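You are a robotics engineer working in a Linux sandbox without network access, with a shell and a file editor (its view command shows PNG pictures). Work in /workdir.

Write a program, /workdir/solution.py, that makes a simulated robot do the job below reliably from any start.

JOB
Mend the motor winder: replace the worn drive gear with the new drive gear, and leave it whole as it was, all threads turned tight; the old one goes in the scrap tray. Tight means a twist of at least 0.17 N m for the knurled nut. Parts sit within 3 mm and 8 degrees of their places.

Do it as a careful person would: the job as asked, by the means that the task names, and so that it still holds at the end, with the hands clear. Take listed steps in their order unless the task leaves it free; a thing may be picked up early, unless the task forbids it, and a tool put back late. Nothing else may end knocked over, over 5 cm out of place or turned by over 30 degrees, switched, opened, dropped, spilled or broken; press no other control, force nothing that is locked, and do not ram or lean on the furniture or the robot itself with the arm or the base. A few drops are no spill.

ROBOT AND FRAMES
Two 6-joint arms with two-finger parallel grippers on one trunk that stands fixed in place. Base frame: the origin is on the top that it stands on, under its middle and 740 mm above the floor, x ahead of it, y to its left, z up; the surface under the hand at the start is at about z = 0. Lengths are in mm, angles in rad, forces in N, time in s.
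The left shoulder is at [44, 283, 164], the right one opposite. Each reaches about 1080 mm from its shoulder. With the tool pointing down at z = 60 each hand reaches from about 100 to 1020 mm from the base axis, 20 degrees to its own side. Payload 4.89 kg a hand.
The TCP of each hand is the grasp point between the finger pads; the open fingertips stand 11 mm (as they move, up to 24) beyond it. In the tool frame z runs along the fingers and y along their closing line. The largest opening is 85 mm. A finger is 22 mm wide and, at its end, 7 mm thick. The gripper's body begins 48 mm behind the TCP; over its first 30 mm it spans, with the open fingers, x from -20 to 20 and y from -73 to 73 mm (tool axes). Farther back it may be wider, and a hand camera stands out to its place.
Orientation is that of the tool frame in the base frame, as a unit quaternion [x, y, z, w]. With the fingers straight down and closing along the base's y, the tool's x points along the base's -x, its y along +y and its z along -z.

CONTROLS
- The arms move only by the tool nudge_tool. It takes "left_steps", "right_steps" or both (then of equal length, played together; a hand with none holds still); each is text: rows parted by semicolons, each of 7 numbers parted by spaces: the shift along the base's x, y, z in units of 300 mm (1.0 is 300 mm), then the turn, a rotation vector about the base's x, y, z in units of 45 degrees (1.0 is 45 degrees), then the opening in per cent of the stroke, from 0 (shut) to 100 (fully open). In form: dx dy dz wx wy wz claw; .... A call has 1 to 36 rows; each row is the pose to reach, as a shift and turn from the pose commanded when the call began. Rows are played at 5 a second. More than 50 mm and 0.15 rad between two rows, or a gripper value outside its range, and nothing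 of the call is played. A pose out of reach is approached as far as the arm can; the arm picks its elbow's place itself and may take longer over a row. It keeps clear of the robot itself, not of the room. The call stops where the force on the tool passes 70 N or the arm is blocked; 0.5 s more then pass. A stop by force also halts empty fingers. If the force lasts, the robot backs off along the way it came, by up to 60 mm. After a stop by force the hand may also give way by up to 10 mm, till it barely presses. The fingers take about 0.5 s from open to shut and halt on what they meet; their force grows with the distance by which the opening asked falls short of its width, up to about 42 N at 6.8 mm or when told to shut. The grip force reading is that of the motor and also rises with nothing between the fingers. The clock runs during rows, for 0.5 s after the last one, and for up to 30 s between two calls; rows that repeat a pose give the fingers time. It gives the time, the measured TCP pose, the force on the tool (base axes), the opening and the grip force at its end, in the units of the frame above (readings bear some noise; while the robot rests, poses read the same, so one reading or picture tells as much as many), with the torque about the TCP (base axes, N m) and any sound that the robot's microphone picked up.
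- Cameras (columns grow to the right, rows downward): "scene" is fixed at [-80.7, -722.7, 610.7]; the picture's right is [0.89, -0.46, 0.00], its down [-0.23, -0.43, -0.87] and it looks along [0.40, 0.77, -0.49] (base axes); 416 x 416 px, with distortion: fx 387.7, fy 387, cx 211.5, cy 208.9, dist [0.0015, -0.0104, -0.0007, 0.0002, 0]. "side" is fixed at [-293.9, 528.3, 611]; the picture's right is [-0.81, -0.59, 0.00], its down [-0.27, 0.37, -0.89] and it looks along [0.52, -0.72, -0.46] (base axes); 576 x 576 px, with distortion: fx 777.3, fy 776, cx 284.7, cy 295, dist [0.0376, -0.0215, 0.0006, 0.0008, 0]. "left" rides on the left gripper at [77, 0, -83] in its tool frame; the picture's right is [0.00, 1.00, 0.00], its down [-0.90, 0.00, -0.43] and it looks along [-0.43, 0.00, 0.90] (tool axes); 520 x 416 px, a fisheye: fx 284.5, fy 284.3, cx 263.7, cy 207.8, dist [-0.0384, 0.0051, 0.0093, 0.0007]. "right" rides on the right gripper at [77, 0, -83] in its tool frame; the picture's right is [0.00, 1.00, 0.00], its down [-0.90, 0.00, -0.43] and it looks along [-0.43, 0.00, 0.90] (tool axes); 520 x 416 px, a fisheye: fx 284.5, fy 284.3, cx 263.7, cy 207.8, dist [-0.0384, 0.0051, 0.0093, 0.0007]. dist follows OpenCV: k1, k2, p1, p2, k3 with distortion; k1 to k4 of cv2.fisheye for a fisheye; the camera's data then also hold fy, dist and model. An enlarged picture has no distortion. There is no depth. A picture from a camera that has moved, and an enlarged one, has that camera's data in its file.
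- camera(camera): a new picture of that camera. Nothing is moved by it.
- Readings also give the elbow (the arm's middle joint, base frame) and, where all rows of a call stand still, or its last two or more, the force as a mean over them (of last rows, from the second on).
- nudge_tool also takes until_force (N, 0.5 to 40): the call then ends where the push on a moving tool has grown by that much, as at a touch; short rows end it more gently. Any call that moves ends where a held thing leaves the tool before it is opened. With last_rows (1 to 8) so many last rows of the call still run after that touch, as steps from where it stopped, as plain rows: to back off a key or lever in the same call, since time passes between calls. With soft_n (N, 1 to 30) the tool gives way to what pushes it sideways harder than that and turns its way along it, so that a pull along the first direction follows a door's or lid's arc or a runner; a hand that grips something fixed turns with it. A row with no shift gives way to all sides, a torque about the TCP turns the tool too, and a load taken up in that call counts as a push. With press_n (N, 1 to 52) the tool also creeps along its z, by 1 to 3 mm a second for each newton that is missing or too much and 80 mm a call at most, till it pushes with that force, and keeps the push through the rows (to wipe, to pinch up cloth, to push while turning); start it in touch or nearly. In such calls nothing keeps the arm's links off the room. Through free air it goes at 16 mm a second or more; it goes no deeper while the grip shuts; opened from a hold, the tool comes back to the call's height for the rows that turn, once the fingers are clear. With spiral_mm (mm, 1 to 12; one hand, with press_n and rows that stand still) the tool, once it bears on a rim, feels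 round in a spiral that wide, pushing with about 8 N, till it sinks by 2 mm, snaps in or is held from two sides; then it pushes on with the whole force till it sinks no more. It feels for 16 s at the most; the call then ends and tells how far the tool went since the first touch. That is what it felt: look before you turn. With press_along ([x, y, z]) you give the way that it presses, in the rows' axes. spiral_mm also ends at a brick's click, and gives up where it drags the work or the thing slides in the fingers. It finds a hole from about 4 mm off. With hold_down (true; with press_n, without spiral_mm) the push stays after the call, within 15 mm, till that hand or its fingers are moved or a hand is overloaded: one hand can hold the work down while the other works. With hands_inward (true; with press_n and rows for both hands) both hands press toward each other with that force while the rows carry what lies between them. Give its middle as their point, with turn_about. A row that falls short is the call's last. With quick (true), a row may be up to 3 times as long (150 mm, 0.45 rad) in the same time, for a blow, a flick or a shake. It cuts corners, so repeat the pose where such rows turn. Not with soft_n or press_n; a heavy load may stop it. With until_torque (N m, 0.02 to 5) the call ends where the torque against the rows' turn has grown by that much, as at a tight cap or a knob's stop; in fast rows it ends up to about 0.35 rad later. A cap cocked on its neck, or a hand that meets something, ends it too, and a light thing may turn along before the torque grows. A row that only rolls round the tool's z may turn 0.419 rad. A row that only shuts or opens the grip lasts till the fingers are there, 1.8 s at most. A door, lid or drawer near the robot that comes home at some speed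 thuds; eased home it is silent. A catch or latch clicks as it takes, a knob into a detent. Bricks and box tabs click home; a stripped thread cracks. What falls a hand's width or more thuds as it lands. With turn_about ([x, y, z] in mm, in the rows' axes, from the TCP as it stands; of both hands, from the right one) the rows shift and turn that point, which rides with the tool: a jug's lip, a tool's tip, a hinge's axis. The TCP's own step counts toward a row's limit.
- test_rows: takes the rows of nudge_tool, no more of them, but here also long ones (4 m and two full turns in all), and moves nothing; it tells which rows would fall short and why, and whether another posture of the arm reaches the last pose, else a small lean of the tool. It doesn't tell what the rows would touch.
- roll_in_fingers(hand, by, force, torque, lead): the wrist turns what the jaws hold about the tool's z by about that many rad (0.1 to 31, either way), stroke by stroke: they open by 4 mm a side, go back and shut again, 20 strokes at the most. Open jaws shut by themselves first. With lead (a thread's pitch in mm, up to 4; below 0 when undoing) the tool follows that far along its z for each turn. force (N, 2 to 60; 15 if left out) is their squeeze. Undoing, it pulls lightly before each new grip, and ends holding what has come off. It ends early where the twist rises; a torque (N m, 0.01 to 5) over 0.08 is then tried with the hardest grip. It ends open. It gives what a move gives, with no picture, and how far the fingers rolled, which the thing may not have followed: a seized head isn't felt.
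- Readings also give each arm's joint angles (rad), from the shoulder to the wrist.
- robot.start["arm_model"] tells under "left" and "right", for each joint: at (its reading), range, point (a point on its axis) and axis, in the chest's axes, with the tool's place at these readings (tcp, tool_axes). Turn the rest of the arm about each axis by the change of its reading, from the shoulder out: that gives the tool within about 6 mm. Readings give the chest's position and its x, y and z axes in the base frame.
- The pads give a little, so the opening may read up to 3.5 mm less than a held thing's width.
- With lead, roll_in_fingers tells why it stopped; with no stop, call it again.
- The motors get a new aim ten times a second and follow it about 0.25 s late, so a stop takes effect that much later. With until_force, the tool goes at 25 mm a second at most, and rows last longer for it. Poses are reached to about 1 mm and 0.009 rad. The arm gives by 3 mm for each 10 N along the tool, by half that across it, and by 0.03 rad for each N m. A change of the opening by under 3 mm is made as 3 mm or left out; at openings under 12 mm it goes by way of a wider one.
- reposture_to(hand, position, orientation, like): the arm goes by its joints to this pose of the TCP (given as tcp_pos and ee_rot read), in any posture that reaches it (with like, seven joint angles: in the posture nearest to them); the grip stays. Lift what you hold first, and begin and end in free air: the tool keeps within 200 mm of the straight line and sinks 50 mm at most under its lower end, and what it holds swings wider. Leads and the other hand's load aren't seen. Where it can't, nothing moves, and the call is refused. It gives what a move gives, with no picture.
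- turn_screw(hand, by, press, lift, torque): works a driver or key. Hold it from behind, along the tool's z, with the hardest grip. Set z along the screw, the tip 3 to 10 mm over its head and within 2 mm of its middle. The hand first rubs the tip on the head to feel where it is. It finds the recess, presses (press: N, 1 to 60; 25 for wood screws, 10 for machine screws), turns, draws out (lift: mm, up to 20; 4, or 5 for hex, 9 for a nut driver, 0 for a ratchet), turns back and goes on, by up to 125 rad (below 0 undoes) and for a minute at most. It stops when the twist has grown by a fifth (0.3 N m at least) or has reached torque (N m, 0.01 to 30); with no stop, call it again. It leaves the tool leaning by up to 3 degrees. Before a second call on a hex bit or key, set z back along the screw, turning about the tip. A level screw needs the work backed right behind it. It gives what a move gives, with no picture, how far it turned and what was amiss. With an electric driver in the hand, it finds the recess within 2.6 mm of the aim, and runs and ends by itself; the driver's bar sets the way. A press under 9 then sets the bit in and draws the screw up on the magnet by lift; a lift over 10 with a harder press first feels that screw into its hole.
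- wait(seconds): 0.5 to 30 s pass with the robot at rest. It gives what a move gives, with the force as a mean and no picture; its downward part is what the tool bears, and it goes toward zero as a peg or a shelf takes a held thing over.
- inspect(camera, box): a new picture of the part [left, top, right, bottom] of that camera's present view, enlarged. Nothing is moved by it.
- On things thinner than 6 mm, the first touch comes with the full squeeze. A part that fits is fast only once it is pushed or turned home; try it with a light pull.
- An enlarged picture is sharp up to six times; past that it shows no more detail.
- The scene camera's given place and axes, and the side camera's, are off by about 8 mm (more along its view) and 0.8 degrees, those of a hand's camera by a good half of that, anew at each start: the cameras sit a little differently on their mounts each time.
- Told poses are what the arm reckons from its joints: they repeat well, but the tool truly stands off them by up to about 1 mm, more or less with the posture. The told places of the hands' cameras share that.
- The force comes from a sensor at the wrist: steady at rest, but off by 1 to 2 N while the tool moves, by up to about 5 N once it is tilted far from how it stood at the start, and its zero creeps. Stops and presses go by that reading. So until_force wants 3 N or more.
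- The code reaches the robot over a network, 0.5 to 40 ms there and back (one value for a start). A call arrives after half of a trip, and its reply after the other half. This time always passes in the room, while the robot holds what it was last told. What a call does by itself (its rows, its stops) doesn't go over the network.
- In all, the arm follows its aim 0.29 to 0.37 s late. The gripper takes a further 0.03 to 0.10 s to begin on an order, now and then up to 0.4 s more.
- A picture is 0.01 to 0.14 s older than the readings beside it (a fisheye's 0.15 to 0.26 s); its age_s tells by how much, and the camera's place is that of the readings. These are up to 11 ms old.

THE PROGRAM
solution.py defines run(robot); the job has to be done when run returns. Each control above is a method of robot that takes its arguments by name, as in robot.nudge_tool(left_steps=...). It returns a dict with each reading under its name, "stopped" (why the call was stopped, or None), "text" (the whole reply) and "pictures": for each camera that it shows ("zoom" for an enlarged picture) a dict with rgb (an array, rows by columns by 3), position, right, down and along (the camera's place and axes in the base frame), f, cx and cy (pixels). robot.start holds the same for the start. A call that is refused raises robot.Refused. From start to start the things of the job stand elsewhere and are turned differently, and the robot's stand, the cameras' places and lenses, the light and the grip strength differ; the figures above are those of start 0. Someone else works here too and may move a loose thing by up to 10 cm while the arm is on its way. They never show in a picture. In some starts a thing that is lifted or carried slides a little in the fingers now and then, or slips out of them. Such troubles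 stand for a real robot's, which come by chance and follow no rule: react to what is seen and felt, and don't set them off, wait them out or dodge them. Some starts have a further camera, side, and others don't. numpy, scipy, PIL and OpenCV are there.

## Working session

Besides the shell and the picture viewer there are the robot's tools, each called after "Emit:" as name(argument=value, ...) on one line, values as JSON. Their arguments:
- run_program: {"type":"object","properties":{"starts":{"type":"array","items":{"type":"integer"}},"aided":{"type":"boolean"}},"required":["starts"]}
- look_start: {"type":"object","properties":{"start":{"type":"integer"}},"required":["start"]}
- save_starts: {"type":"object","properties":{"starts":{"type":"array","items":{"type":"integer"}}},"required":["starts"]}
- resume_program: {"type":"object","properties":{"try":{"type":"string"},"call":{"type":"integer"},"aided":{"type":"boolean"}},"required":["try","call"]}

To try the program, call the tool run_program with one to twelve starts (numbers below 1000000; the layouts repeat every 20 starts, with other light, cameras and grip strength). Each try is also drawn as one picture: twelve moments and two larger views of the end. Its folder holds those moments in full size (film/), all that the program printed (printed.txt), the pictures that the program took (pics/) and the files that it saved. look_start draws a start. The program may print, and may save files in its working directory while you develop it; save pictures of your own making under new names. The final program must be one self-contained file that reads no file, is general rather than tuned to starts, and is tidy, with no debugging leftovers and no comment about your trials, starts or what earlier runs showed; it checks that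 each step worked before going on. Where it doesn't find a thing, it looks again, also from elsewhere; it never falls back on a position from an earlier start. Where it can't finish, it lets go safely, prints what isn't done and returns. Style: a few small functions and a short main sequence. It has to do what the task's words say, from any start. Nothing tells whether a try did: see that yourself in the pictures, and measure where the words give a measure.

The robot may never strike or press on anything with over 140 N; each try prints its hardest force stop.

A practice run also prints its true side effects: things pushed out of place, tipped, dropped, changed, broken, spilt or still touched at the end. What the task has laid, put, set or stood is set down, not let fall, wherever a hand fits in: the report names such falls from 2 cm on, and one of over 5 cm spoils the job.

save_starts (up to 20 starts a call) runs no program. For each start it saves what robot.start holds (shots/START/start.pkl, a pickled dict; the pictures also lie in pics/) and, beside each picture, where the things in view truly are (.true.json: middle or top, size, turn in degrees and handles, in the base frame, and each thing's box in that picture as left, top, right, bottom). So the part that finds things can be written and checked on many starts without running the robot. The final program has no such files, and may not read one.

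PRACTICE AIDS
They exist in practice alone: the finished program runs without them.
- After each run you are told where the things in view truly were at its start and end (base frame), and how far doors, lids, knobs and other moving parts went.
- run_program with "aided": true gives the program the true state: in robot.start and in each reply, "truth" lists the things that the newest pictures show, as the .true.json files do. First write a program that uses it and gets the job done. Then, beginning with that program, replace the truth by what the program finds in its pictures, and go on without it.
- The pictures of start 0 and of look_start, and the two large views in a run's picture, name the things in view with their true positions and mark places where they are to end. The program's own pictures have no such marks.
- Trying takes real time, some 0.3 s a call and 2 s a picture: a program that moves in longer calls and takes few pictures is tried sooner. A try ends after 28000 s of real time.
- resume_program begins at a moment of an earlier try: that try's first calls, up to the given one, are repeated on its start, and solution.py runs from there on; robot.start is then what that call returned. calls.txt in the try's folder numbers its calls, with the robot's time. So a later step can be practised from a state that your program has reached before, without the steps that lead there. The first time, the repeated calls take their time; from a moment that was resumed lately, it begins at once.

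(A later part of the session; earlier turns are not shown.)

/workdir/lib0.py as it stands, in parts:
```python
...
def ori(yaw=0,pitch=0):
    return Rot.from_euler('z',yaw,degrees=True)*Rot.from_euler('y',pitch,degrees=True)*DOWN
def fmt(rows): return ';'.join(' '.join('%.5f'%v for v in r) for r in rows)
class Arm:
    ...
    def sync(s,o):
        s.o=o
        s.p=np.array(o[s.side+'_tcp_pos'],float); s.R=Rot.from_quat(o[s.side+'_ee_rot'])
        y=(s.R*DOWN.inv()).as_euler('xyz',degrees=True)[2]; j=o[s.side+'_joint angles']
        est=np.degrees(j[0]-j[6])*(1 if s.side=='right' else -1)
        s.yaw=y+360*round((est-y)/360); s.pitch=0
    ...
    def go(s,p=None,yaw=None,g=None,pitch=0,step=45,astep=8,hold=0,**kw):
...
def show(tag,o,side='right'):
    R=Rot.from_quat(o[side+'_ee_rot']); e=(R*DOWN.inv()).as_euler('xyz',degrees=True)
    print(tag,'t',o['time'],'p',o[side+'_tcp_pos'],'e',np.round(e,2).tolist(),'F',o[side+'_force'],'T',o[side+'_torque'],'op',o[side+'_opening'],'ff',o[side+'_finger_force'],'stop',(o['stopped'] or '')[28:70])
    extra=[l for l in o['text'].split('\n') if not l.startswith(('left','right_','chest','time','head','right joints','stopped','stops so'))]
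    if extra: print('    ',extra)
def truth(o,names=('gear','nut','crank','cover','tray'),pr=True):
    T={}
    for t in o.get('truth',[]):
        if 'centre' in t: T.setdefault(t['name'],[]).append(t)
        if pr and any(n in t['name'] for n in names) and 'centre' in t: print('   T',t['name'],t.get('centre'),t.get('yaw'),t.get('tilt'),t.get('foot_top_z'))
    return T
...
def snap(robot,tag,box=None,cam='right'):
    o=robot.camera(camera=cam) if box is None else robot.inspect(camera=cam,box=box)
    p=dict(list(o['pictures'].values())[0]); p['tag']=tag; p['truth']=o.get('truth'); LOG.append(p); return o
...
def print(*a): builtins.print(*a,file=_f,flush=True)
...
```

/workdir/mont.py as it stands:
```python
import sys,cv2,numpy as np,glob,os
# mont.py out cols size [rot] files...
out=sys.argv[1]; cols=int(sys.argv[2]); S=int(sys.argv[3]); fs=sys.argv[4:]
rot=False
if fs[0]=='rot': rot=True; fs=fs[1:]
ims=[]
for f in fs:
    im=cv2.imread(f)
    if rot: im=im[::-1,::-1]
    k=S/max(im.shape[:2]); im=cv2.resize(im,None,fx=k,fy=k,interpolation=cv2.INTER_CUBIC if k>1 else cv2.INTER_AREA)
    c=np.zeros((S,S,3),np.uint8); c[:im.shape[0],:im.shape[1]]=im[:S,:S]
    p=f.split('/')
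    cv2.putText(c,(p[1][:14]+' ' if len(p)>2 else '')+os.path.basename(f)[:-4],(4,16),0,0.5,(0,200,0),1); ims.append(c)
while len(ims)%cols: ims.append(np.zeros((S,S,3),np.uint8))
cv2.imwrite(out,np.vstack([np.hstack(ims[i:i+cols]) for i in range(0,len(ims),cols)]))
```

View /workdir/start0/pics/000_side.png

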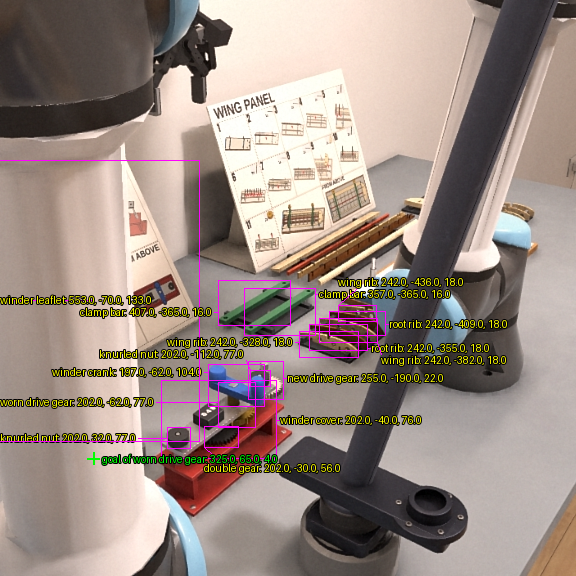

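View /workdir/m1.png

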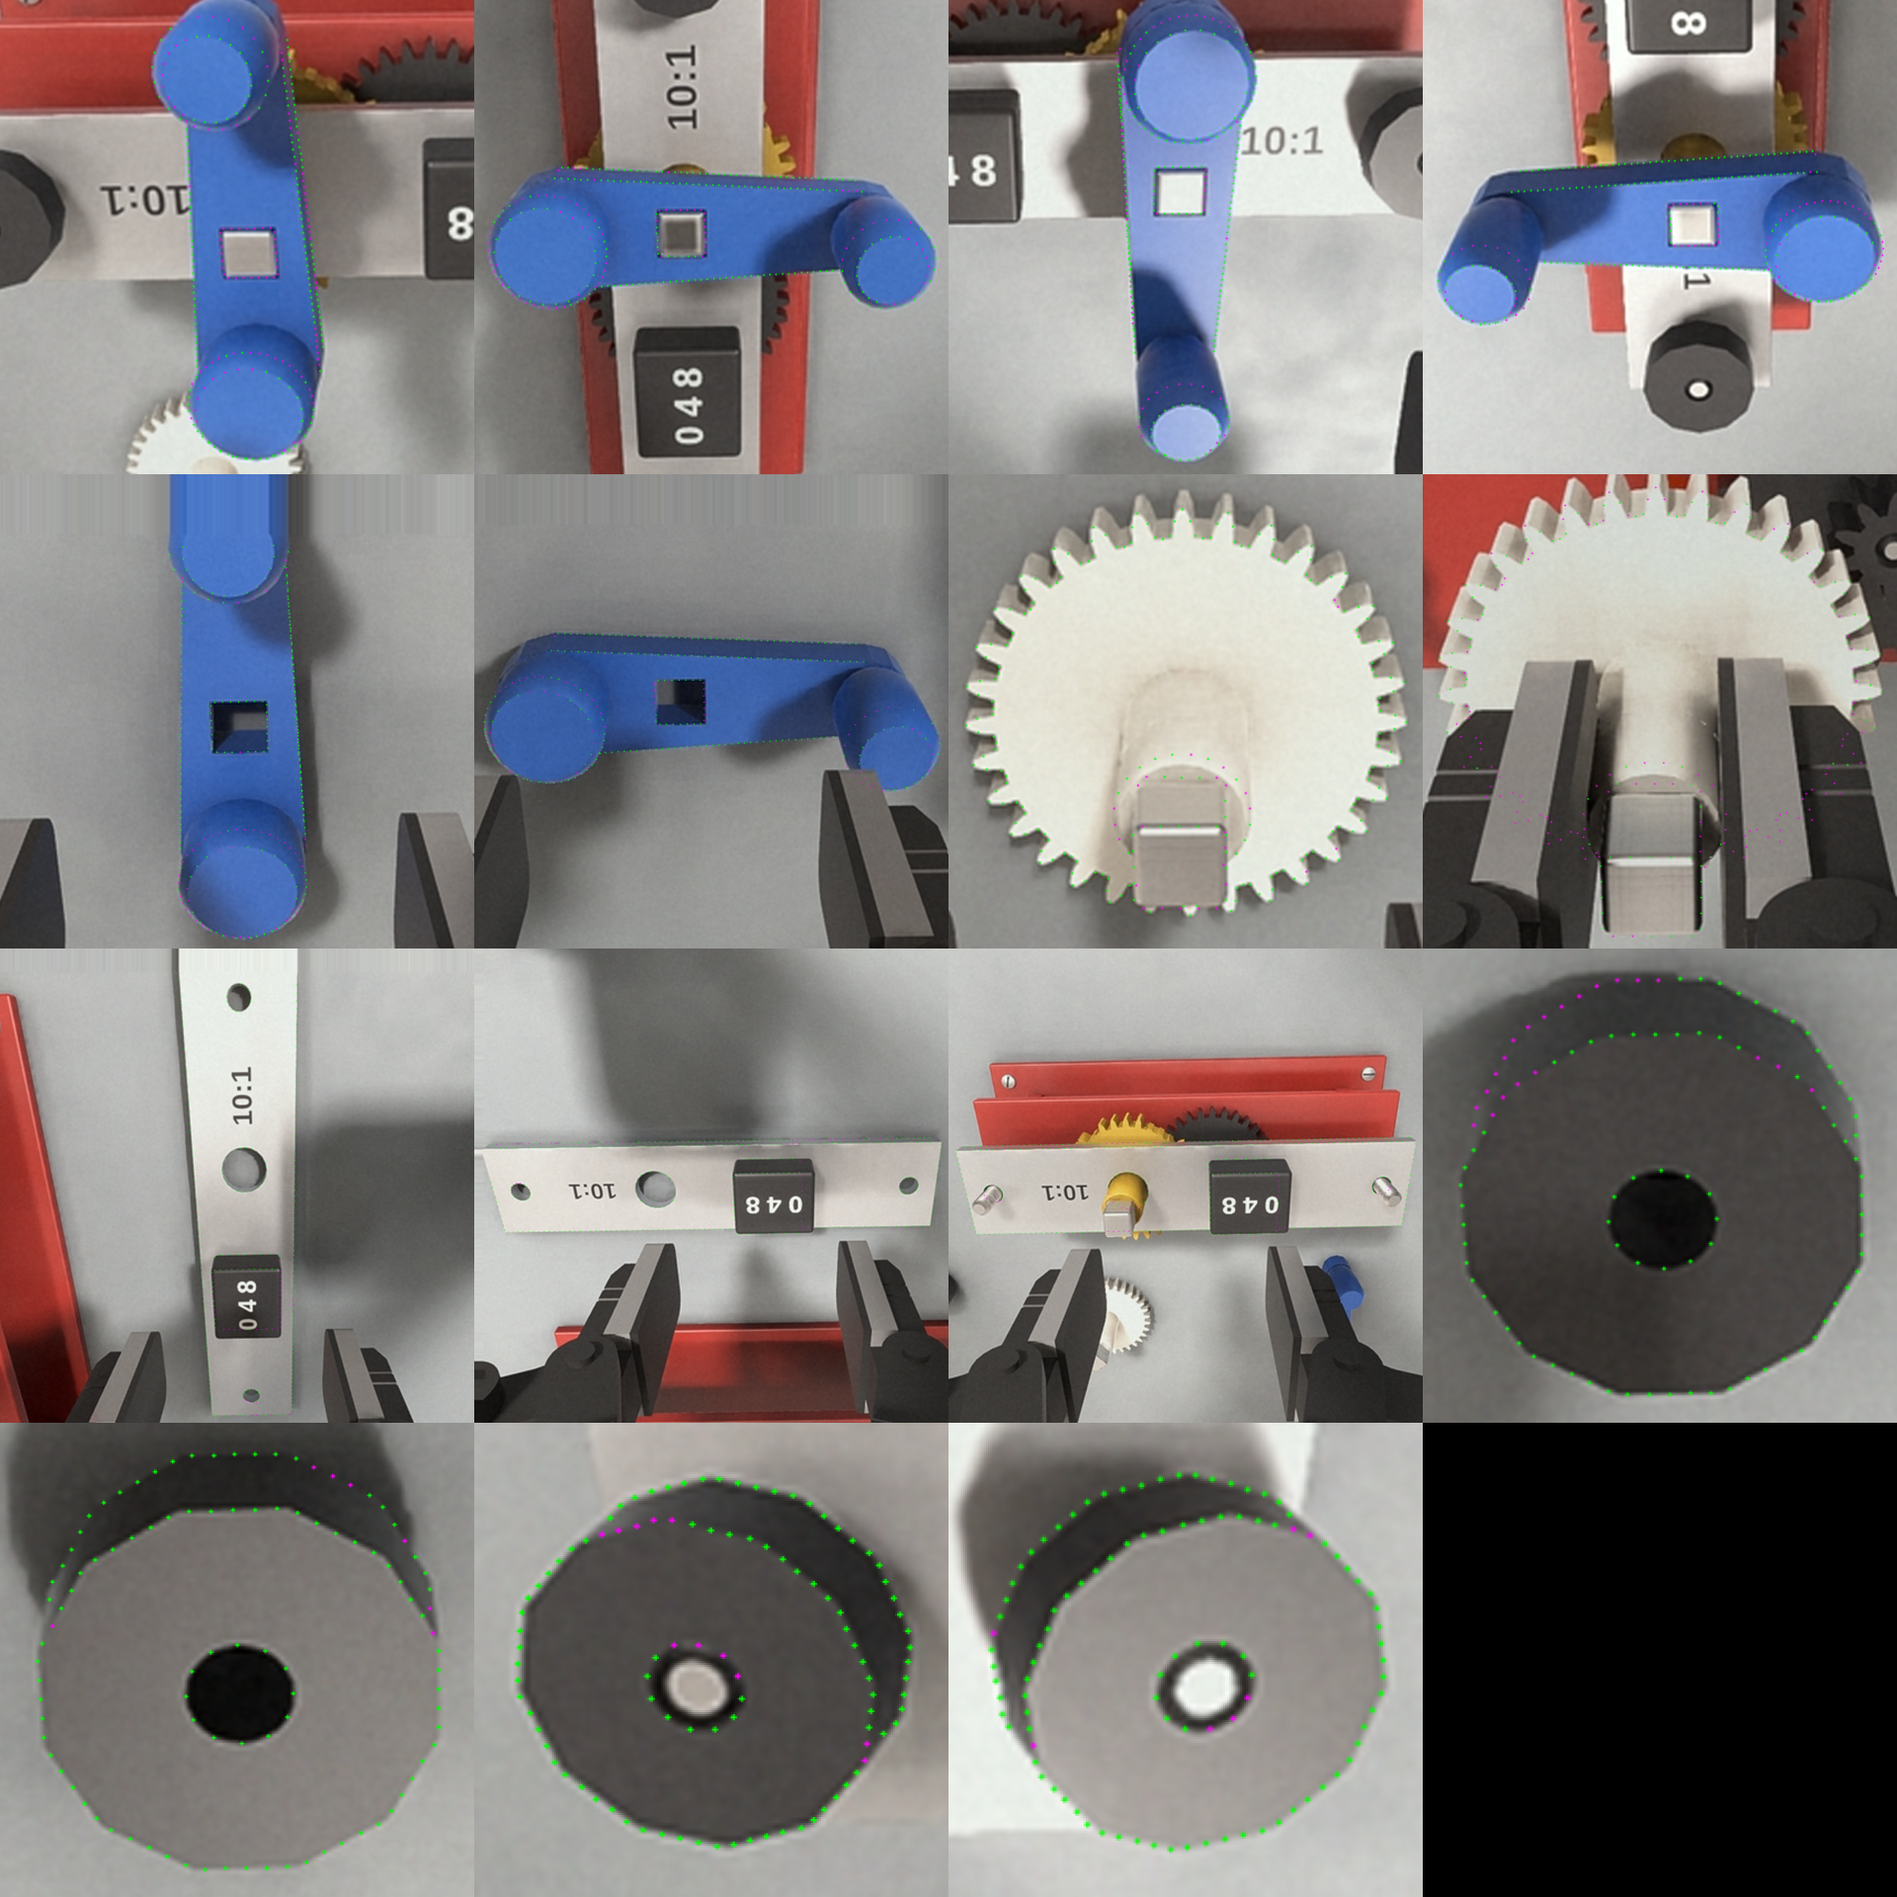

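```bash
cd /workdir && tail -12 runs/008_start4/calls.txt | cut -c1-200; head -5 runs/008_start4/calls.txt | cut -c1-200; python mont.py m1.png 4 480 runs/006_start{1,5,7,11,12,13,17,18}/pics/002_right.png; cat runs/008_start4/printed.txt | head -20; cat runs/006_start1/pics/002_right.json
```

```text
193 315.4 s inspect
194 316.4 s nudge_tool
195 317.9 s nudge_tool
196 318.9 s nudge_tool
197 319.9 s nudge_tool
198 321.4 s nudge_tool
199 323.0 s nudge_tool
200 324.1 s nudge_tool
201 324.1 s inspect
202 325.1 s nudge_tool
203 330.5 s nudge_tool
204 330.6 s inspect
1 1.8 s nudge_tool
2 3.9 s nudge_tool
3 3.9 s inspect
4 5.5 s nudge_tool
5 5.6 s inspect
{"position": [212.0, 10.7, 482.1], "right": [0.0009, 1.0, -0.0023], "down": [0.9015, 0.0003, 0.433], "along": [0.433, -0.0024, -0.9015], "f": 284.5, "cx": 263.7, "cy": 207.8, "fy": 284.3, "dist": [-0.0384, 0.0051, 0.0093, 0.0007], "model": "fisheye", "age_s": 0.209}
```

View /workdir/m1.png

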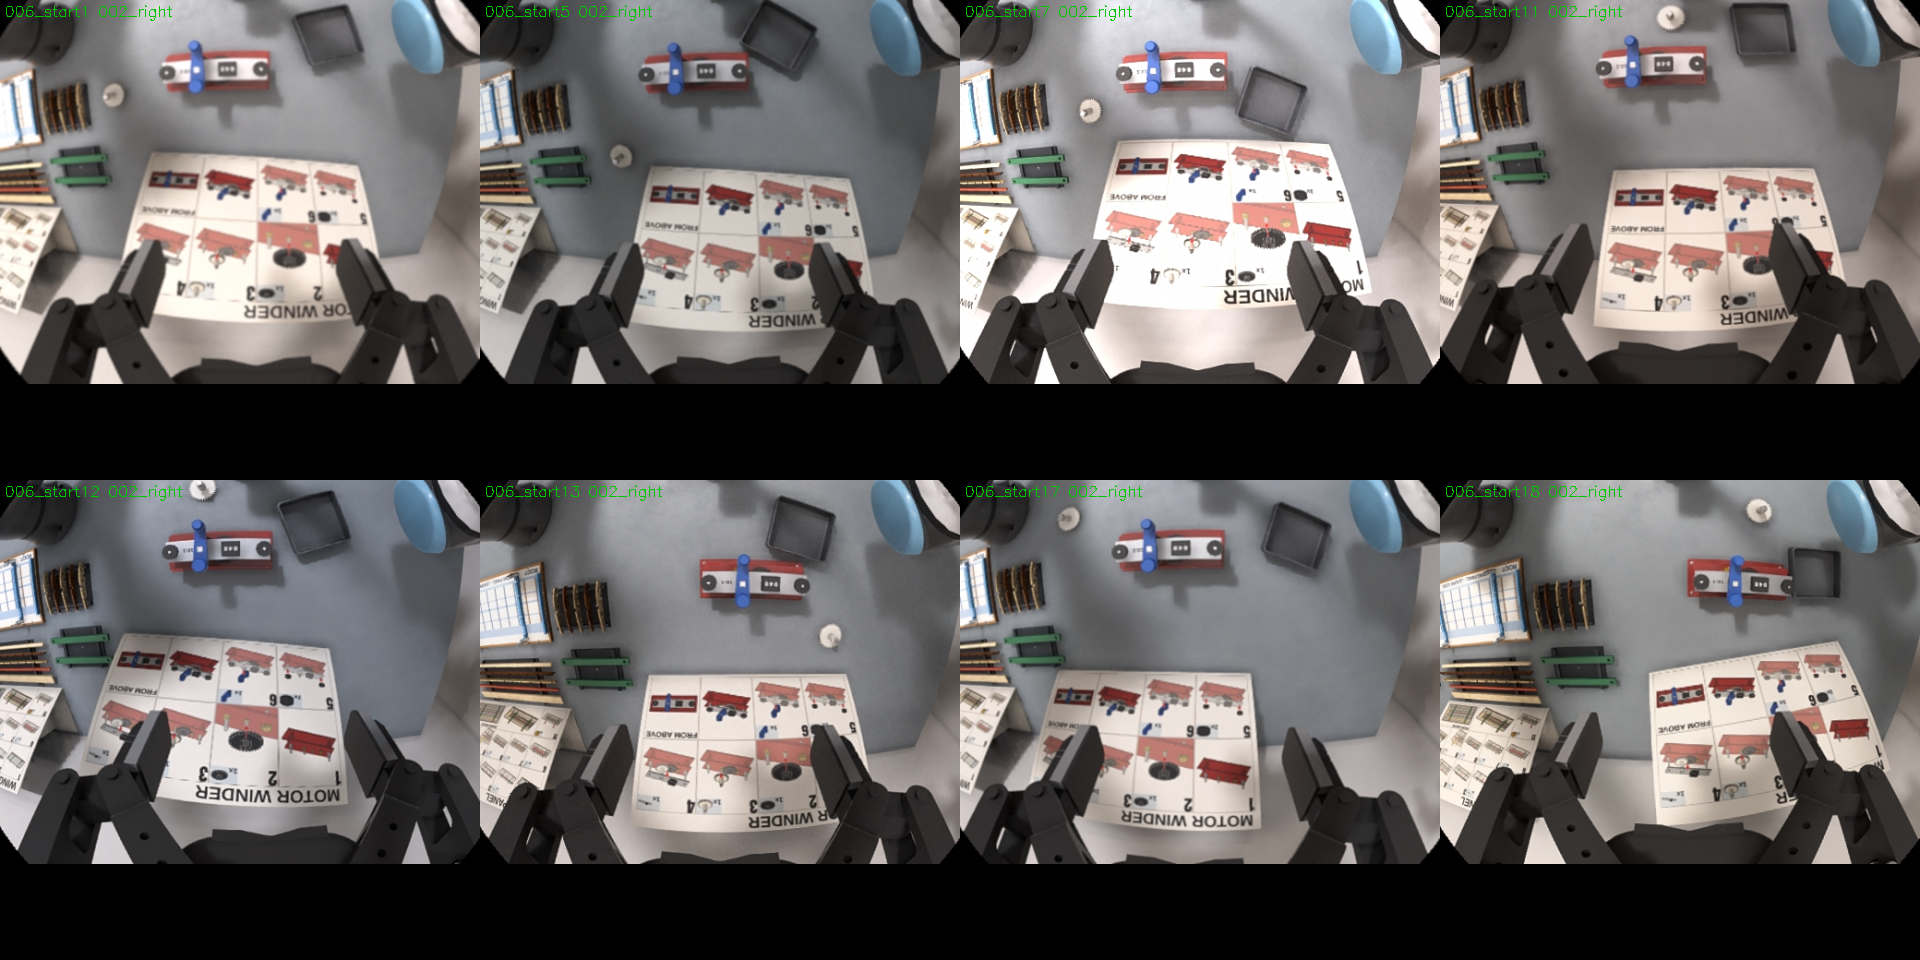

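```bash
cd /workdir && cat > ex2.py <<'EOF'
def turn_rows(d,g,step=23,dz=0): 
    n=int(np.ceil(abs(d)/step)); return [[0,0,dz*(i+1)/n/300,0,0,d*(i+1)/n/45,g] for i in range(n)]
Z=[160,160,360,360]; W=[125,60,395,330]
def insert(a,z0,z1,f=5):
    a.go([a.p[0],a.p[1],z0],hold=1); o=a.go([a.p[0],a.p[1],z1],until_force=f,step=3); show('insert',o)
def run(robot):
    a=Arm(robot,'right'); X,Y=251.3,59.9
    a.go(g=40,hold=2); a.go([252,38,150])
    a.go([149.2,62,150],90,g=50); a.go([149.2,62,31]); show('grip',a.go(g=0,hold=2)); a.go([149.2,62,150])
    a.go([X,Y+20,150]); a.go([X,Y+20,135],hold=2); truth(snap(robot,'coverheld',[110,60,410,360]),('cover',))
    insert(a,133,92); truth(snap(robot,'coverin',[110,60,410,360]),('cover',))
    a.go(g=50,hold=2); a.go([X,Y+20,150])
    for (nx,ny,nyaw),sy in (((249.3,-111,46+15),-72),((339.5,-89.7,0),72)):
        a.go([nx,ny,150],nyaw,g=42); a.go([nx,ny,70],hold=2); truth(snap(robot,'nut',Z),('nut',)); a.go([nx,ny,26]); show('grip',a.go(g=0,hold=2)); a.go([nx,ny,150])
        a.go([X,Y+sy,150],195); a.go([X,Y+sy,120],hold=2); truth(snap(robot,'nutheld',Z),('nut',))
        insert(a,114,95,4); truth(snap(robot,'nutin',Z),('nut',))
        if sy<0:
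            z=a.p[2]
            for i in range(12):
                o=a.go(yaw=-105,astep=23,until_torque=0.1); show('turn',o)
                truth(snap(robot,'turn',Z),('nut',))
                if o['stopped']: break
                z-=0.83
                a.go(g=42,hold=1); a.go(yaw=195,astep=23); a.go([X,Y+sy,z],g=0,hold=2)
            for i in range(6):
                show('fine',a.go(yaw=a.yaw-3,hold=3))
                if abs(a.o['right_torque'][2])>0.28: break
        else:
            for i in range(3):
                o=robot.roll_in_fingers(hand='right',by=31,force=15,torque=0.25,lead=1); show('roll',o); print(o['text'][-400:]); a.sync(o)
                truth(snap(robot,'roll',Z),('nut',))
                if o['right_tcp_pos'][2]<98 and i>0: break
        a.go(g=42,hold=2); a.go([X,Y+sy,150])
    a.go([369.2,139.8,150],0,g=50); a.go([369.2,139.8,24]); show('grip',a.go(g=0,hold=2)); a.go([369.2,139.8,160])
    a.go([X,Y-22,160]); a.go([X,Y-22,135],hold=2); truth(snap(robot,'crankheld',[110,60,410,360]),('crank',))
    insert(a,128,105); truth(snap(robot,'crankin',[110,60,410,360]),('crank',))
    a.go(g=50,hold=2); a.go([X,Y,170],hold=2); truth(snap(robot,'end',W))
EOF
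cat lib0.py ex2.py > solution.py
```

```text
(no output)
```

Emit:
resume_program(try="008_start4", call=204, aided=true)

```text
start 4: the program ran to its end; ended at 658 s after 109 calls; force stops 0; side effects: none; picture: runs/009_start4/film.png
truly, at the start (base frame, mm): double gear middle [252.0, 70.0, 56.0], turned -90.0 degrees; new drive gear middle [362.0, 8.0, 22.0], turned 39.0 degrees; winder cover middle [252.0, 60.0, 76.0], turned -90.0 degrees; winder crank middle [247.0, 38.0, 104.0], turned 180.0 degrees; knurled nut middle [252.0, 132.0, 77.0], turned -90.0 degrees; knurled nut middle [252.0, -12.0, 77.0], turned -90.0 degrees; worn drive gear middle [252.0, 38.0, 77.0], turned -90.0 degrees; scrap tray top [290.0, 279.0, 4.0], turned -155.0 degrees; winder leaflet middle [581.0, 66.0, 133.0], turned -87.0 degrees; clamp bar middle [457.0, -265.0, 16.0], turned 0.0 degrees; scrap tray middle [290.0, 279.0, 15.0], turned -155.0 degrees; winding hook middle [252.0, 102.0, 38.0], turned to 0.0 degrees (shut 0.0, open 360.0); clamp bar middle [407.0, -265.0, 16.0], turned 0.0 degrees
truly, at the end (base frame, mm): double gear middle [252.0, 70.0, 56.0], turned -90.0 degrees; new drive gear middle [252.0, 38.0, 77.0], turned 0.0 degrees; winder cover middle [252.0, 60.0, 75.0], turned -90.0 degrees; winder crank middle [339.0, 27.0, 12.0], turned -22.0 degrees; knurled nut middle [252.0, 132.0, 77.0], turned 80.0 degrees; knurled nut middle [252.0, -12.0, 77.0], turned -137.0 degrees; worn drive gear middle [290.0, 279.0, 26.0], turned -90.0 degrees; scrap tray top [290.0, 279.0, 4.0], turned -155.0 degrees; scrap tray middle [290.0, 279.0, 15.0], turned -155.0 degrees; wing rib middle [292.0, -228.0, 18.0], turned -90.0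 degrees; winder leaflet middle [581.0, 66.0, 133.0], turned -87.0 degrees; root rib middle [292.0, -255.0, 18.0], turned -90.0 degrees; wing rib middle [292.0, -282.0, 18.0], turned -90.0 degrees; clamp bar middle [407.0, -265.0, 16.0], turned 0.0 degrees; root rib middle [292.0, -309.0, 18.0], turned -90.0 degrees; clamp bar middle [457.0, -265.0, 16.0], turned 0.0 degrees
truly, parts that move: winding hook turns from 0 (shut) to 360 (open) degrees: 0 at the start, 0 to 0 on the way, 0 at the end
```

```bash
cd /workdir; grep -v "T double\|T new\|T worn\|T scrap" runs/009_start4/log.txt | cut -c1-230; ls runs/009_start4/pics | grep png | tail -30 | tr '\n' ' '
```

```text
grip t 338.6 p [148.5, 61.3, 31.4] e [-0.08, 0.08, 89.68] F [0.6, 0.1, 1.4] T [0.08, 0.05, 0.03] op 24.1 ff 41.0 stop 
   T winder cover [251.0, 60.0, 113.0] -90.0 0 [103.0, 123.0]
insert t 345.3 p [251.6, 79.4, 119.2] e [-0.0, 0.16, 89.68] F [0.0, 0.3, 1.0] T [-0.07, 0.0, 0.01] op 24.1 ff 40.7 stop ): the force on the tool changed by as muc
   T winder cover [251.0, 60.0, 97.0] -90.0 0 [88.0, 107.0]
   T knurled nut [340.0, -90.0, 7.0] -160.0 0 [0.0, 13.0]
   T knurled nut [250.0, -111.0, 7.0] 46.0 0 [0.0, 13.0]
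grip t 352.8 p [248.7, -110.7, 26.0] e [0.14, -0.21, 61.02] F [0.1, -0.3, 0.4] T [0.05, 0.02, 0.02] op 24.1 ff 41.0 stop 
   T knurled nut [340.0, -90.0, 7.0] -160.0 0 [0.0, 13.0]
   T knurled nut [250.0, -12.0, 101.0] 178.0 2 [94.0, 108.0]
insert t 362.0 p [251.8, -11.7, 108.8] e [0.21, -0.14, -164.94] F [1.6, -0.8, -0.1] T [0.04, 0.04, 0.01] op 24.1 ff 40.4 stop ): the force on the tool changed by as muc
   T knurled nut [340.0, -90.0, 7.0] -160.0 0 [0.0, 13.0]
   T knurled nut [251.0, -12.0, 90.0] 178.0 2 [83.0, 97.0]
turn t 365.5 p [251.0, -11.6, 109.1] e [-0.07, -0.09, -104.79] F [0.4, -0.3, 0.1] T [0.06, 0.0, 0.01] op 24.1 ff 41.0 stop 
   T knurled nut [340.0, -90.0, 7.0] -160.0 0 [0.0, 13.0]
   T knurled nut [251.0, -12.0, 90.0] -122.0 2 [83.0, 97.0]
turn t 374.9 p [251.8, -13.1, 108.0] e [0.02, -0.16, -104.79] F [3.8, -2.9, 0.8] T [-0.07, -0.02, 0.03] op 24.9 ff 40.4 stop 
   T knurled nut [340.0, -90.0, 7.0] -160.0 0 [0.0, 13.0]
   T knurled nut [252.0, -12.0, 83.0] -65.0 0 [76.0, 89.0]
turn t 385.4 p [251.7, -13.5, 107.6] e [0.08, -0.64, -104.95] F [3.2, -5.9, 1.4] T [-0.13, 0.04, 0.04] op 24.4 ff 40.4 stop 
   T knurled nut [340.0, -90.0, 7.0] -160.0 0 [0.0, 13.0]
   T knurled nut [252.0, -12.0, 82.0] -3.0 0 [75.0, 88.0]
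turn t 396.8 p [251.7, -13.7, 106.5] e [0.38, -0.44, -104.96] F [3.7, -5.3, 1.0] T [-0.17, -0.11, 0.03] op 23.2 ff 41.2 stop 
   T knurled nut [340.0, -90.0, 7.0] -160.0 0 [0.0, 13.0]
   T knurled nut [252.0, -12.0, 81.0] 54.0 0 [74.0, 87.0]
turn t 406.9 p [251.8, -13.7, 105.5] e [0.15, -0.55, -105.12] F [5.5, -5.4, 0.8] T [-0.17, 0.06, 0.04] op 24.9 ff 41.1 stop 
   T knurled nut [340.0, -90.0, 7.0] -160.0 0 [0.0, 13.0]
   T knurled nut [252.0, -12.0, 80.0] 113.0 0 [74.0, 87.0]
turn t 417.3 p [251.7, -13.5, 104.9] e [-0.01, -0.57, -105.21] F [3.8, -5.9, 0.5] T [-0.21, 0.0, 0.03] op 24.4 ff 41.7 stop 
   T knurled nut [340.0, -90.0, 7.0] -160.0 0 [0.0, 13.0]
   T knurled nut [252.0, -12.0, 79.0] 174.0 0 [73.0, 86.0]
turn t 427.7 p [251.7, -14.0, 104.1] e [-0.01, -0.57, -104.79] F [3.1, -6.2, 1.3] T [-0.17, -0.01, 0.03] op 23.2 ff 40.3 stop 
   T knurled nut [340.0, -90.0, 7.0] -160.0 0 [0.0, 13.0]
   T knurled nut [252.0, -12.0, 78.0] -126.0 0 [72.0, 85.0]
turn t 438.1 p [251.7, -13.7, 103.0] e [-0.17, -0.59, -105.2] F [3.8, -6.3, 1.1] T [-0.11, -0.02, 0.03] op 24.9 ff 40.9 stop 
   T knurled nut [340.0, -90.0, 7.0] -160.0 0 [0.0, 13.0]
   T knurled nut [252.0, -12.0, 78.0] -67.0 0 [71.0, 84.0]
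turn t 446.2 p [250.9, -11.3, 103.2] e [-0.26, -0.25, 129.18] F [-0.1, -2.0, 0.3] T [0.08, -0.08, 0.0] op 24.1 ff 40.2 stop ): the torque grew by the amount asked; th
   T knurled nut [340.0, -90.0, 7.0] -160.0 0 [0.0, 13.0]
   T knurled nut [252.0, -12.0, 77.0] -123.0 0 [71.0, 84.0]
fine t 447.7 p [251.0, -11.1, 103.2] e [0.05, -0.1, 127.02] F [0.0, 0.1, 0.1] T [0.01, -0.01, -0.01] op 23.5 ff 40.5 stop 
fine t 449.1 p [251.0, -11.1, 103.3] e [-0.1, -0.05, 124.31] F [-0.5, -1.0, 1.3] T [0.09, -0.09, 0.04] op 23.5 ff 41.1 stop 
fine t 450.6 p [251.1, -11.0, 103.3] e [-0.1, -0.06, 121.33] F [1.8, 0.8, 0.2] T [0.03, 0.04, 0.04] op 23.5 ff 40.6 stop 
fine t 452.0 p [251.1, -11.0, 103.3] e [-0.1, -0.06, 118.25] F [1.4, 0.1, -0.2] T [0.02, 0.04, 0.05] op 23.2 ff 40.7 stop 
fine t 453.4 p [251.2, -11.0, 103.3] e [-0.1, -0.06, 115.32] F [1.4, 1.6, -0.2] T [-0.09, -0.05, 0.07] op 23.2 ff 40.9 stop 
fine t 454.9 p [251.2, -10.9, 103.3] e [-0.35, -0.1, 112.18] F [4.4, 2.9, 0.4] T [-0.05, -0.01, 0.1] op 23.2 ff 41.1 stop 
   T knurled nut [340.0, -90.0, 7.0] -160.0 0 [0.0, 13.0]
   T knurled nut [252.0, -12.0, 77.0] -137.0 0 [71.0, 84.0]
grip t 464.6 p [339.0, -89.6, 26.0] e [0.23, -0.23, 0.92] F [0.0, -0.1, 0.8] T [0.01, -0.01, 0.03] op 23.5 ff 40.6 stop 
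   T knurled nut [250.0, 132.0, 101.0] 35.0 2 [94.0, 108.0]
   T knurled nut [252.0, -12.0, 77.0] -137.0 0 [71.0, 84.0]
insert t 475.1 p [250.9, 132.1, 110.0] e [-0.02, -0.11, -164.02] F [-0.3, 0.1, 1.1] T [0.0, -0.04, 0.01] op 23.5 ff 40.8 stop ): the force on the tool changed by as muc
   T knurled nut [250.0, 132.0, 91.0] 36.0 2 [84.0, 98.0]
   T knurled nut [252.0, -12.0, 77.0] -137.0 0 [71.0, 84.0]
roll t 537.5 p [252.2, 131.4, 107.3] e [-0.73, -0.11, -94.62] F [0.2, -0.1, 0.4] T [0.02, 0.03, 0.02] op 35.3 ff 0.0 stop 
     ['fingers rolled: 20.769', 'strokes: 7']
 0.678, -0.005, -0.004]
right_force: [0.2, -0.1, 0.4]
right_mean force: [0.16, -0.19, 0.51]
right_torque: [0.02, 0.03, 0.02]
right_opening: 35.3
right_finger_force: 0.0
right_joint angles: [1.0, 0.34, 0.0, 1.81, 2.143, 1.562, 2.651]
right_elbow: [131.1, -297.1, 565.0]
chest position: [0.1, 0.1, 163.8]
chest axes: [[1.0, 0.0, 0.0], [0.0, 1.0, 0.0], [0.0, 0.0, 1.0]]
fingers rolled: 20.769
strokes: 7
   T knurled nut [252.0, 132.0, 81.0] -72.0 0 [74.0, 87.0]
   T knurled nut [252.0, -12.0, 77.0] -137.0 0 [71.0, 84.0]
roll t 598.5 p [252.3, 132.1, 105.4] e [-0.49, 0.14, -95.11] F [0.1, -0.2, 0.7] T [0.03, 0.03, 0.01] op 35.3 ff 0.0 stop 
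     ['fingers rolled: 15.708', 'strokes: 6']
0.675, -0.002, -0.004]
right_force: [0.1, -0.2, 0.7]
right_mean force: [0.29, -0.06, 0.51]
right_torque: [0.03, 0.03, 0.01]
right_opening: 35.3
right_finger_force: 0.0
right_joint angles: [1.0, 0.342, 0.0, 1.815, 2.154, 1.562, 2.66]
right_elbow: [130.8, -296.1, 564.0]
chest position: [0.1, 0.1, 163.8]
chest axes: [[1.0, 0.0, 0.0], [0.0, 1.0, 0.0], [0.0, 0.0, 1.0]]
fingers rolled: 15.708
strokes: 6
   T knurled nut [252.0, 132.0, 78.0] 108.0 0 [72.0, 85.0]
   T knurled nut [252.0, -12.0, 77.0] -137.0 0 [71.0, 84.0]
roll t 641.2 p [252.6, 131.9, 104.3] e [1.17, 0.93, 57.65] F [-0.2, -0.4, 0.6] T [0.05, -0.04, 0.0] op 35.3 ff 0.2 stop to the torque asked for
     ['fingers rolled: 6.685', 'strokes: 5']
orce: [-0.21, -0.03, 0.82]
right_torque: [0.05, -0.04, 0.0]
right_opening: 35.3
right_finger_force: 0.2
right_joint angles: [0.995, 0.347, 0.0, 1.806, 2.138, 1.552, -0.012]
right_elbow: [133.1, -294.9, 564.0]
chest position: [0.1, 0.1, 163.8]
chest axes: [[1.0, 0.0, 0.0], [0.0, 1.0, 0.0], [0.0, 0.0, 1.0]]
fingers rolled: 6.685
strokes: 5
stopped: the twist at the wrist rose to the torque asked for
   T knurled nut [252.0, 132.0, 77.0] 80.0 0 [71.0, 84.0]
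   T knurled nut [252.0, -12.0, 77.0] -137.0 0 [71.0, 84.0]
grip t 648.4 p [369.2, 139.5, 24.1] e [0.0, 0.0, 0.11] F [0.2, 0.0, 0.9] T [-0.01, 0.02, 0.03] op 20.4 ff 40.7 stop 
   T winder crank [249.0, 38.0, 127.0] 180.0 2 [109.0, 144.0]
insert t 655.0 p [251.4, 38.0, 122.5] e [0.0, 0.0, 0.11] F [0.4, 0.5, 1.0] T [-0.08, 0.05, 0.03] op 19.9 ff 40.8 stop ): the force on the tool changed by as muc
   T winder crank [249.0, 38.0, 114.0] 180.0 1 [97.0, 131.0]
   T winder cover [252.0, 60.0, 75.0] -90.0 0 [66.0, 85.0]
   T winder crank [339.0, 27.0, 12.0] -22.0 171 [-10.0, 34.0]
   T knurled nut [252.0, 132.0, 77.0] 80.0 0 [71.0, 84.0]
   T knurled nut [252.0, -12.0, 77.0] -137.0 0 [71.0, 84.0]
243_zoom.png 253_zoom.png 256_zoom.png 261_zoom.png 268_zoom.png 271_zoom.png 273_zoom.png 279_zoom.png 284_zoom.png 290_zoom.png 295_zoom.png 300_zoom.png 306_zoom.png 311_zoom.png 317_zoom.png 328_zoom.png 335_zoom.png 338_zoom.png 341_zoom.png 344_zoom.png 347_zoom.png 356_zoom.png 359_zoom.png 362_zoom.png 
```

View /workdir/runs/009_start4/film.png

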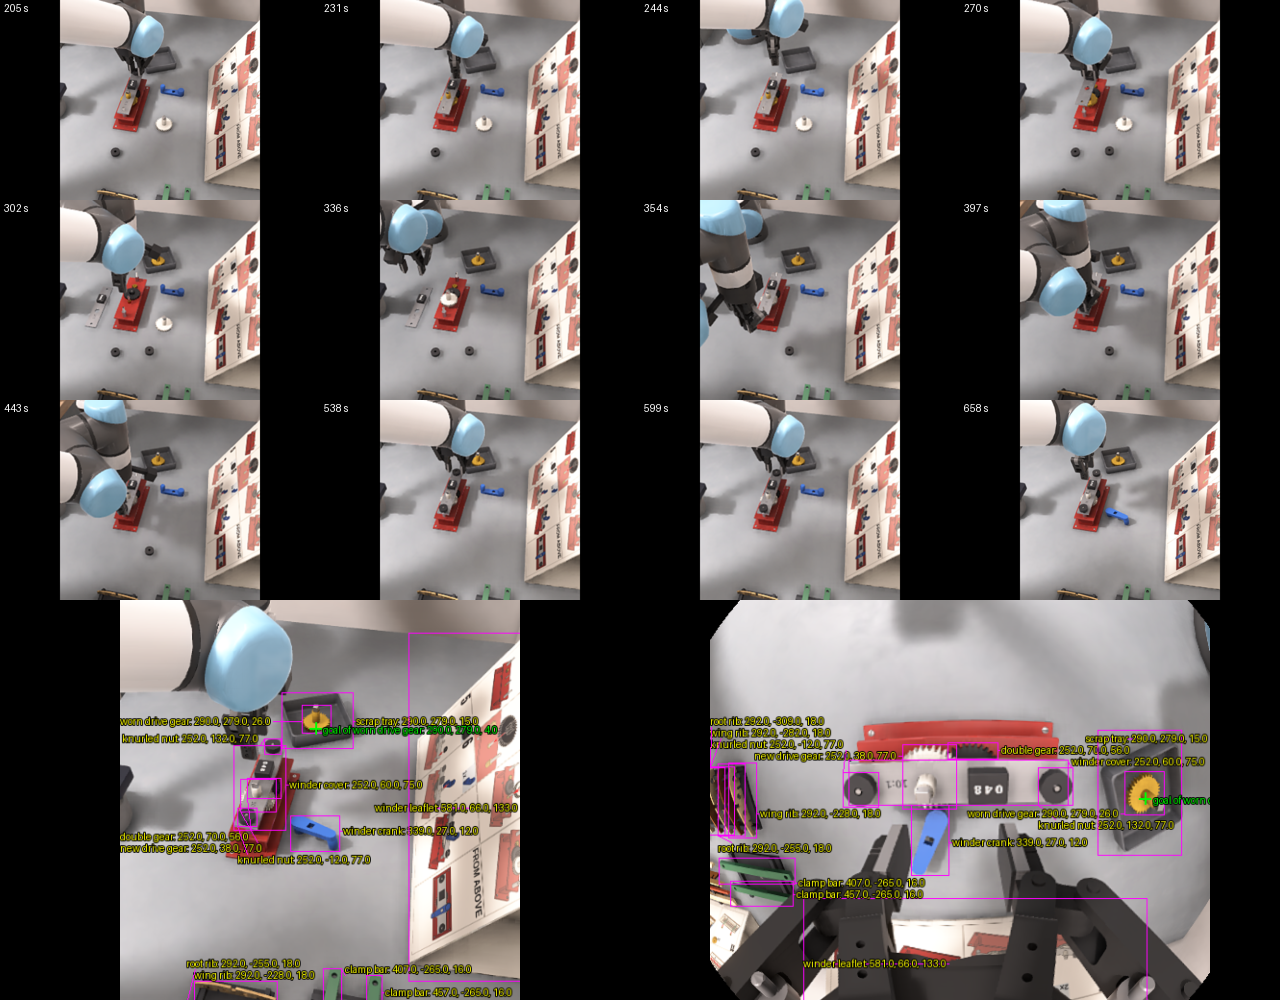

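```bash
cd /workdir && cat > ex3.py <<'EOF'
def rel(robot,d=(0,0,0),yaw=0,g=0,hold=0,step=23,**kw):
    n=max(1,int(np.ceil(abs(yaw)/step)))
    rows=[[*(np.array(d)*f/300),0,0,yaw*f/45,g] for f in [(i+1)/n for i in range(n)]+[1]*hold]
    return robot.nudge_tool(right_steps=fmt(rows),**kw)
def run(robot):
    a=Arm(robot,'right'); l=Arm(robot,'left')
    l.go([l.p[0],l.p[1],430]); l.go([480,290,480]); show('left',l.o,'left'); print(l.o['left_joint angles'])
    a.go([290,10,400]); 
    # reach with this park
    for (x,y,z) in [(125,157,46),(124,154,46),(167,181,46),(154,146,46),(143,125,46),(115,149,42),(290,279,46),(192,254,46),(224,267,46),(118,-240,42),(79,-72,42),(110,-11,42)]:
        out=[]
        for yaw in (-90,-45,0,45,90,135,180):
            ok=[]
            for lean in (0,12,-12,24,-24):
                rows=[]
                for p,yw,pt in (([290,10,200],yaw/2,0),([x,y,160],yaw,lean),([x,y,z],yaw,lean)):
                    rows.append([*((np.array(p)-a.p)/300),*((ori(yw,pt)*a.R.inv()).as_rotvec()/(np.pi/4)),40])
                t=robot.test_rows(right_steps=fmt(rows))['text']
                if 'every row' in t: ok.append(lean); break
            out.append((yaw,ok))
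        print((x,y),out)
    X,Y=251.3,131.9
    a.go([X,Y,150],45,g=42)
    for z in (130,120,112,106,102,97):
        o=a.o; d=np.array([X,Y,z])-o['right_tcp_pos']; a.o=rel(robot,d,g=42); show('step',a.o)
    for i in range(4): show('zero',robot.wait(seconds=0.5))
    show('close',rel(robot,g=0,hold=1))
    for i in range(12): show('undo',rel(robot,yaw=3))
    show('undo',rel(robot,yaw=84))
    o=rel(robot,yaw=-200,until_torque=0.1); show('fast',o); print(o['stopped']); truth(snap(robot,'a',[160,160,360,360]),('nut',))
    show('undo',rel(robot,yaw=90))
    o=rel(robot,yaw=-200,until_torque=0.15,step=8); show('slow',o); truth(snap(robot,'a',[160,160,360,360]),('nut',))
    for i in range(30):
        o=rel(robot,yaw=-3); show('do',o)
        if i%3==0: truth(snap(robot,'a',[160,160,360,360]),('nut',))
        if 'crack' in o['text']: break
    rel(robot,g=42,hold=1); rel(robot,(0,0,45),g=42)
EOF
cat lib0.py ex3.py > solution.py
```

```text
(no output)
```

Emit:
run_program(starts=[4], aided=true)

```text
start 4: the program ran to its end; ended at 71 s after 272 calls; force stops 0; side effects: none; picture: runs/010_start4/film.png
truly, at the start (base frame, mm): double gear middle [252.0, 70.0, 56.0], turned -90.0 degrees; new drive gear middle [362.0, 8.0, 22.0], turned 39.0 degrees; winder cover middle [252.0, 60.0, 76.0], turned -90.0 degrees; winder crank middle [247.0, 38.0, 104.0], turned 180.0 degrees; knurled nut middle [252.0, 132.0, 77.0], turned -90.0 degrees; knurled nut middle [252.0, -12.0, 77.0], turned -90.0 degrees; worn drive gear middle [252.0, 38.0, 77.0], turned -90.0 degrees; scrap tray top [290.0, 279.0, 4.0], turned -155.0 degrees; winder leaflet middle [581.0, 66.0, 133.0], turned -87.0 degrees; clamp bar middle [457.0, -265.0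, 16.0], turned 0.0 degrees; scrap tray middle [290.0, 279.0, 15.0], turned -155.0 degrees; winding hook middle [252.0, 102.0, 38.0], turned to 0.0 degrees (shut 0.0, open 360.0); clamp bar middle [407.0, -265.0, 16.0], turned 0.0 degrees
truly, at the end (base frame, mm): double gear middle [252.0, 70.0, 56.0], turned -90.0 degrees; new drive gear middle [362.0, 8.0, 22.0], turned 39.0 degrees; winder cover middle [252.0, 60.0, 76.0], turned -90.0 degrees; winder crank middle [247.0, 38.0, 104.0], turned 180.0 degrees; knurled nut middle [252.0, 132.0, 77.0], turned -148.0 degrees; knurled nut middle [252.0, -12.0, 77.0], turned -90.0 degrees; worn drive gear middle [252.0, 38.0, 77.0], turned -90.0 degrees; scrap tray top [290.0, 279.0, 4.0], turned -155.0 degrees; scrap tray middle [290.0, 279.0, 15.0], turned -155.0 degrees; winder leaflet middle [581.0, 66.0, 133.0], turned -87.0 degrees; wing rib middle [292.0, -228.0, 18.0], turned -90.0 degrees; root rib middle [292.0, -255.0, 18.0], turned -90.0 degrees; wing rib middle [292.0, -282.0, 18.0], turned -90.0 degrees; clamp bar middle [407.0, -265.0, 16.0], turned 0.0 degrees
truly, parts that move: winding hook turns from 0 (shut) to 360 (open) degrees: 0 at the start, 0 to 0 on the way, 0 at the end
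```

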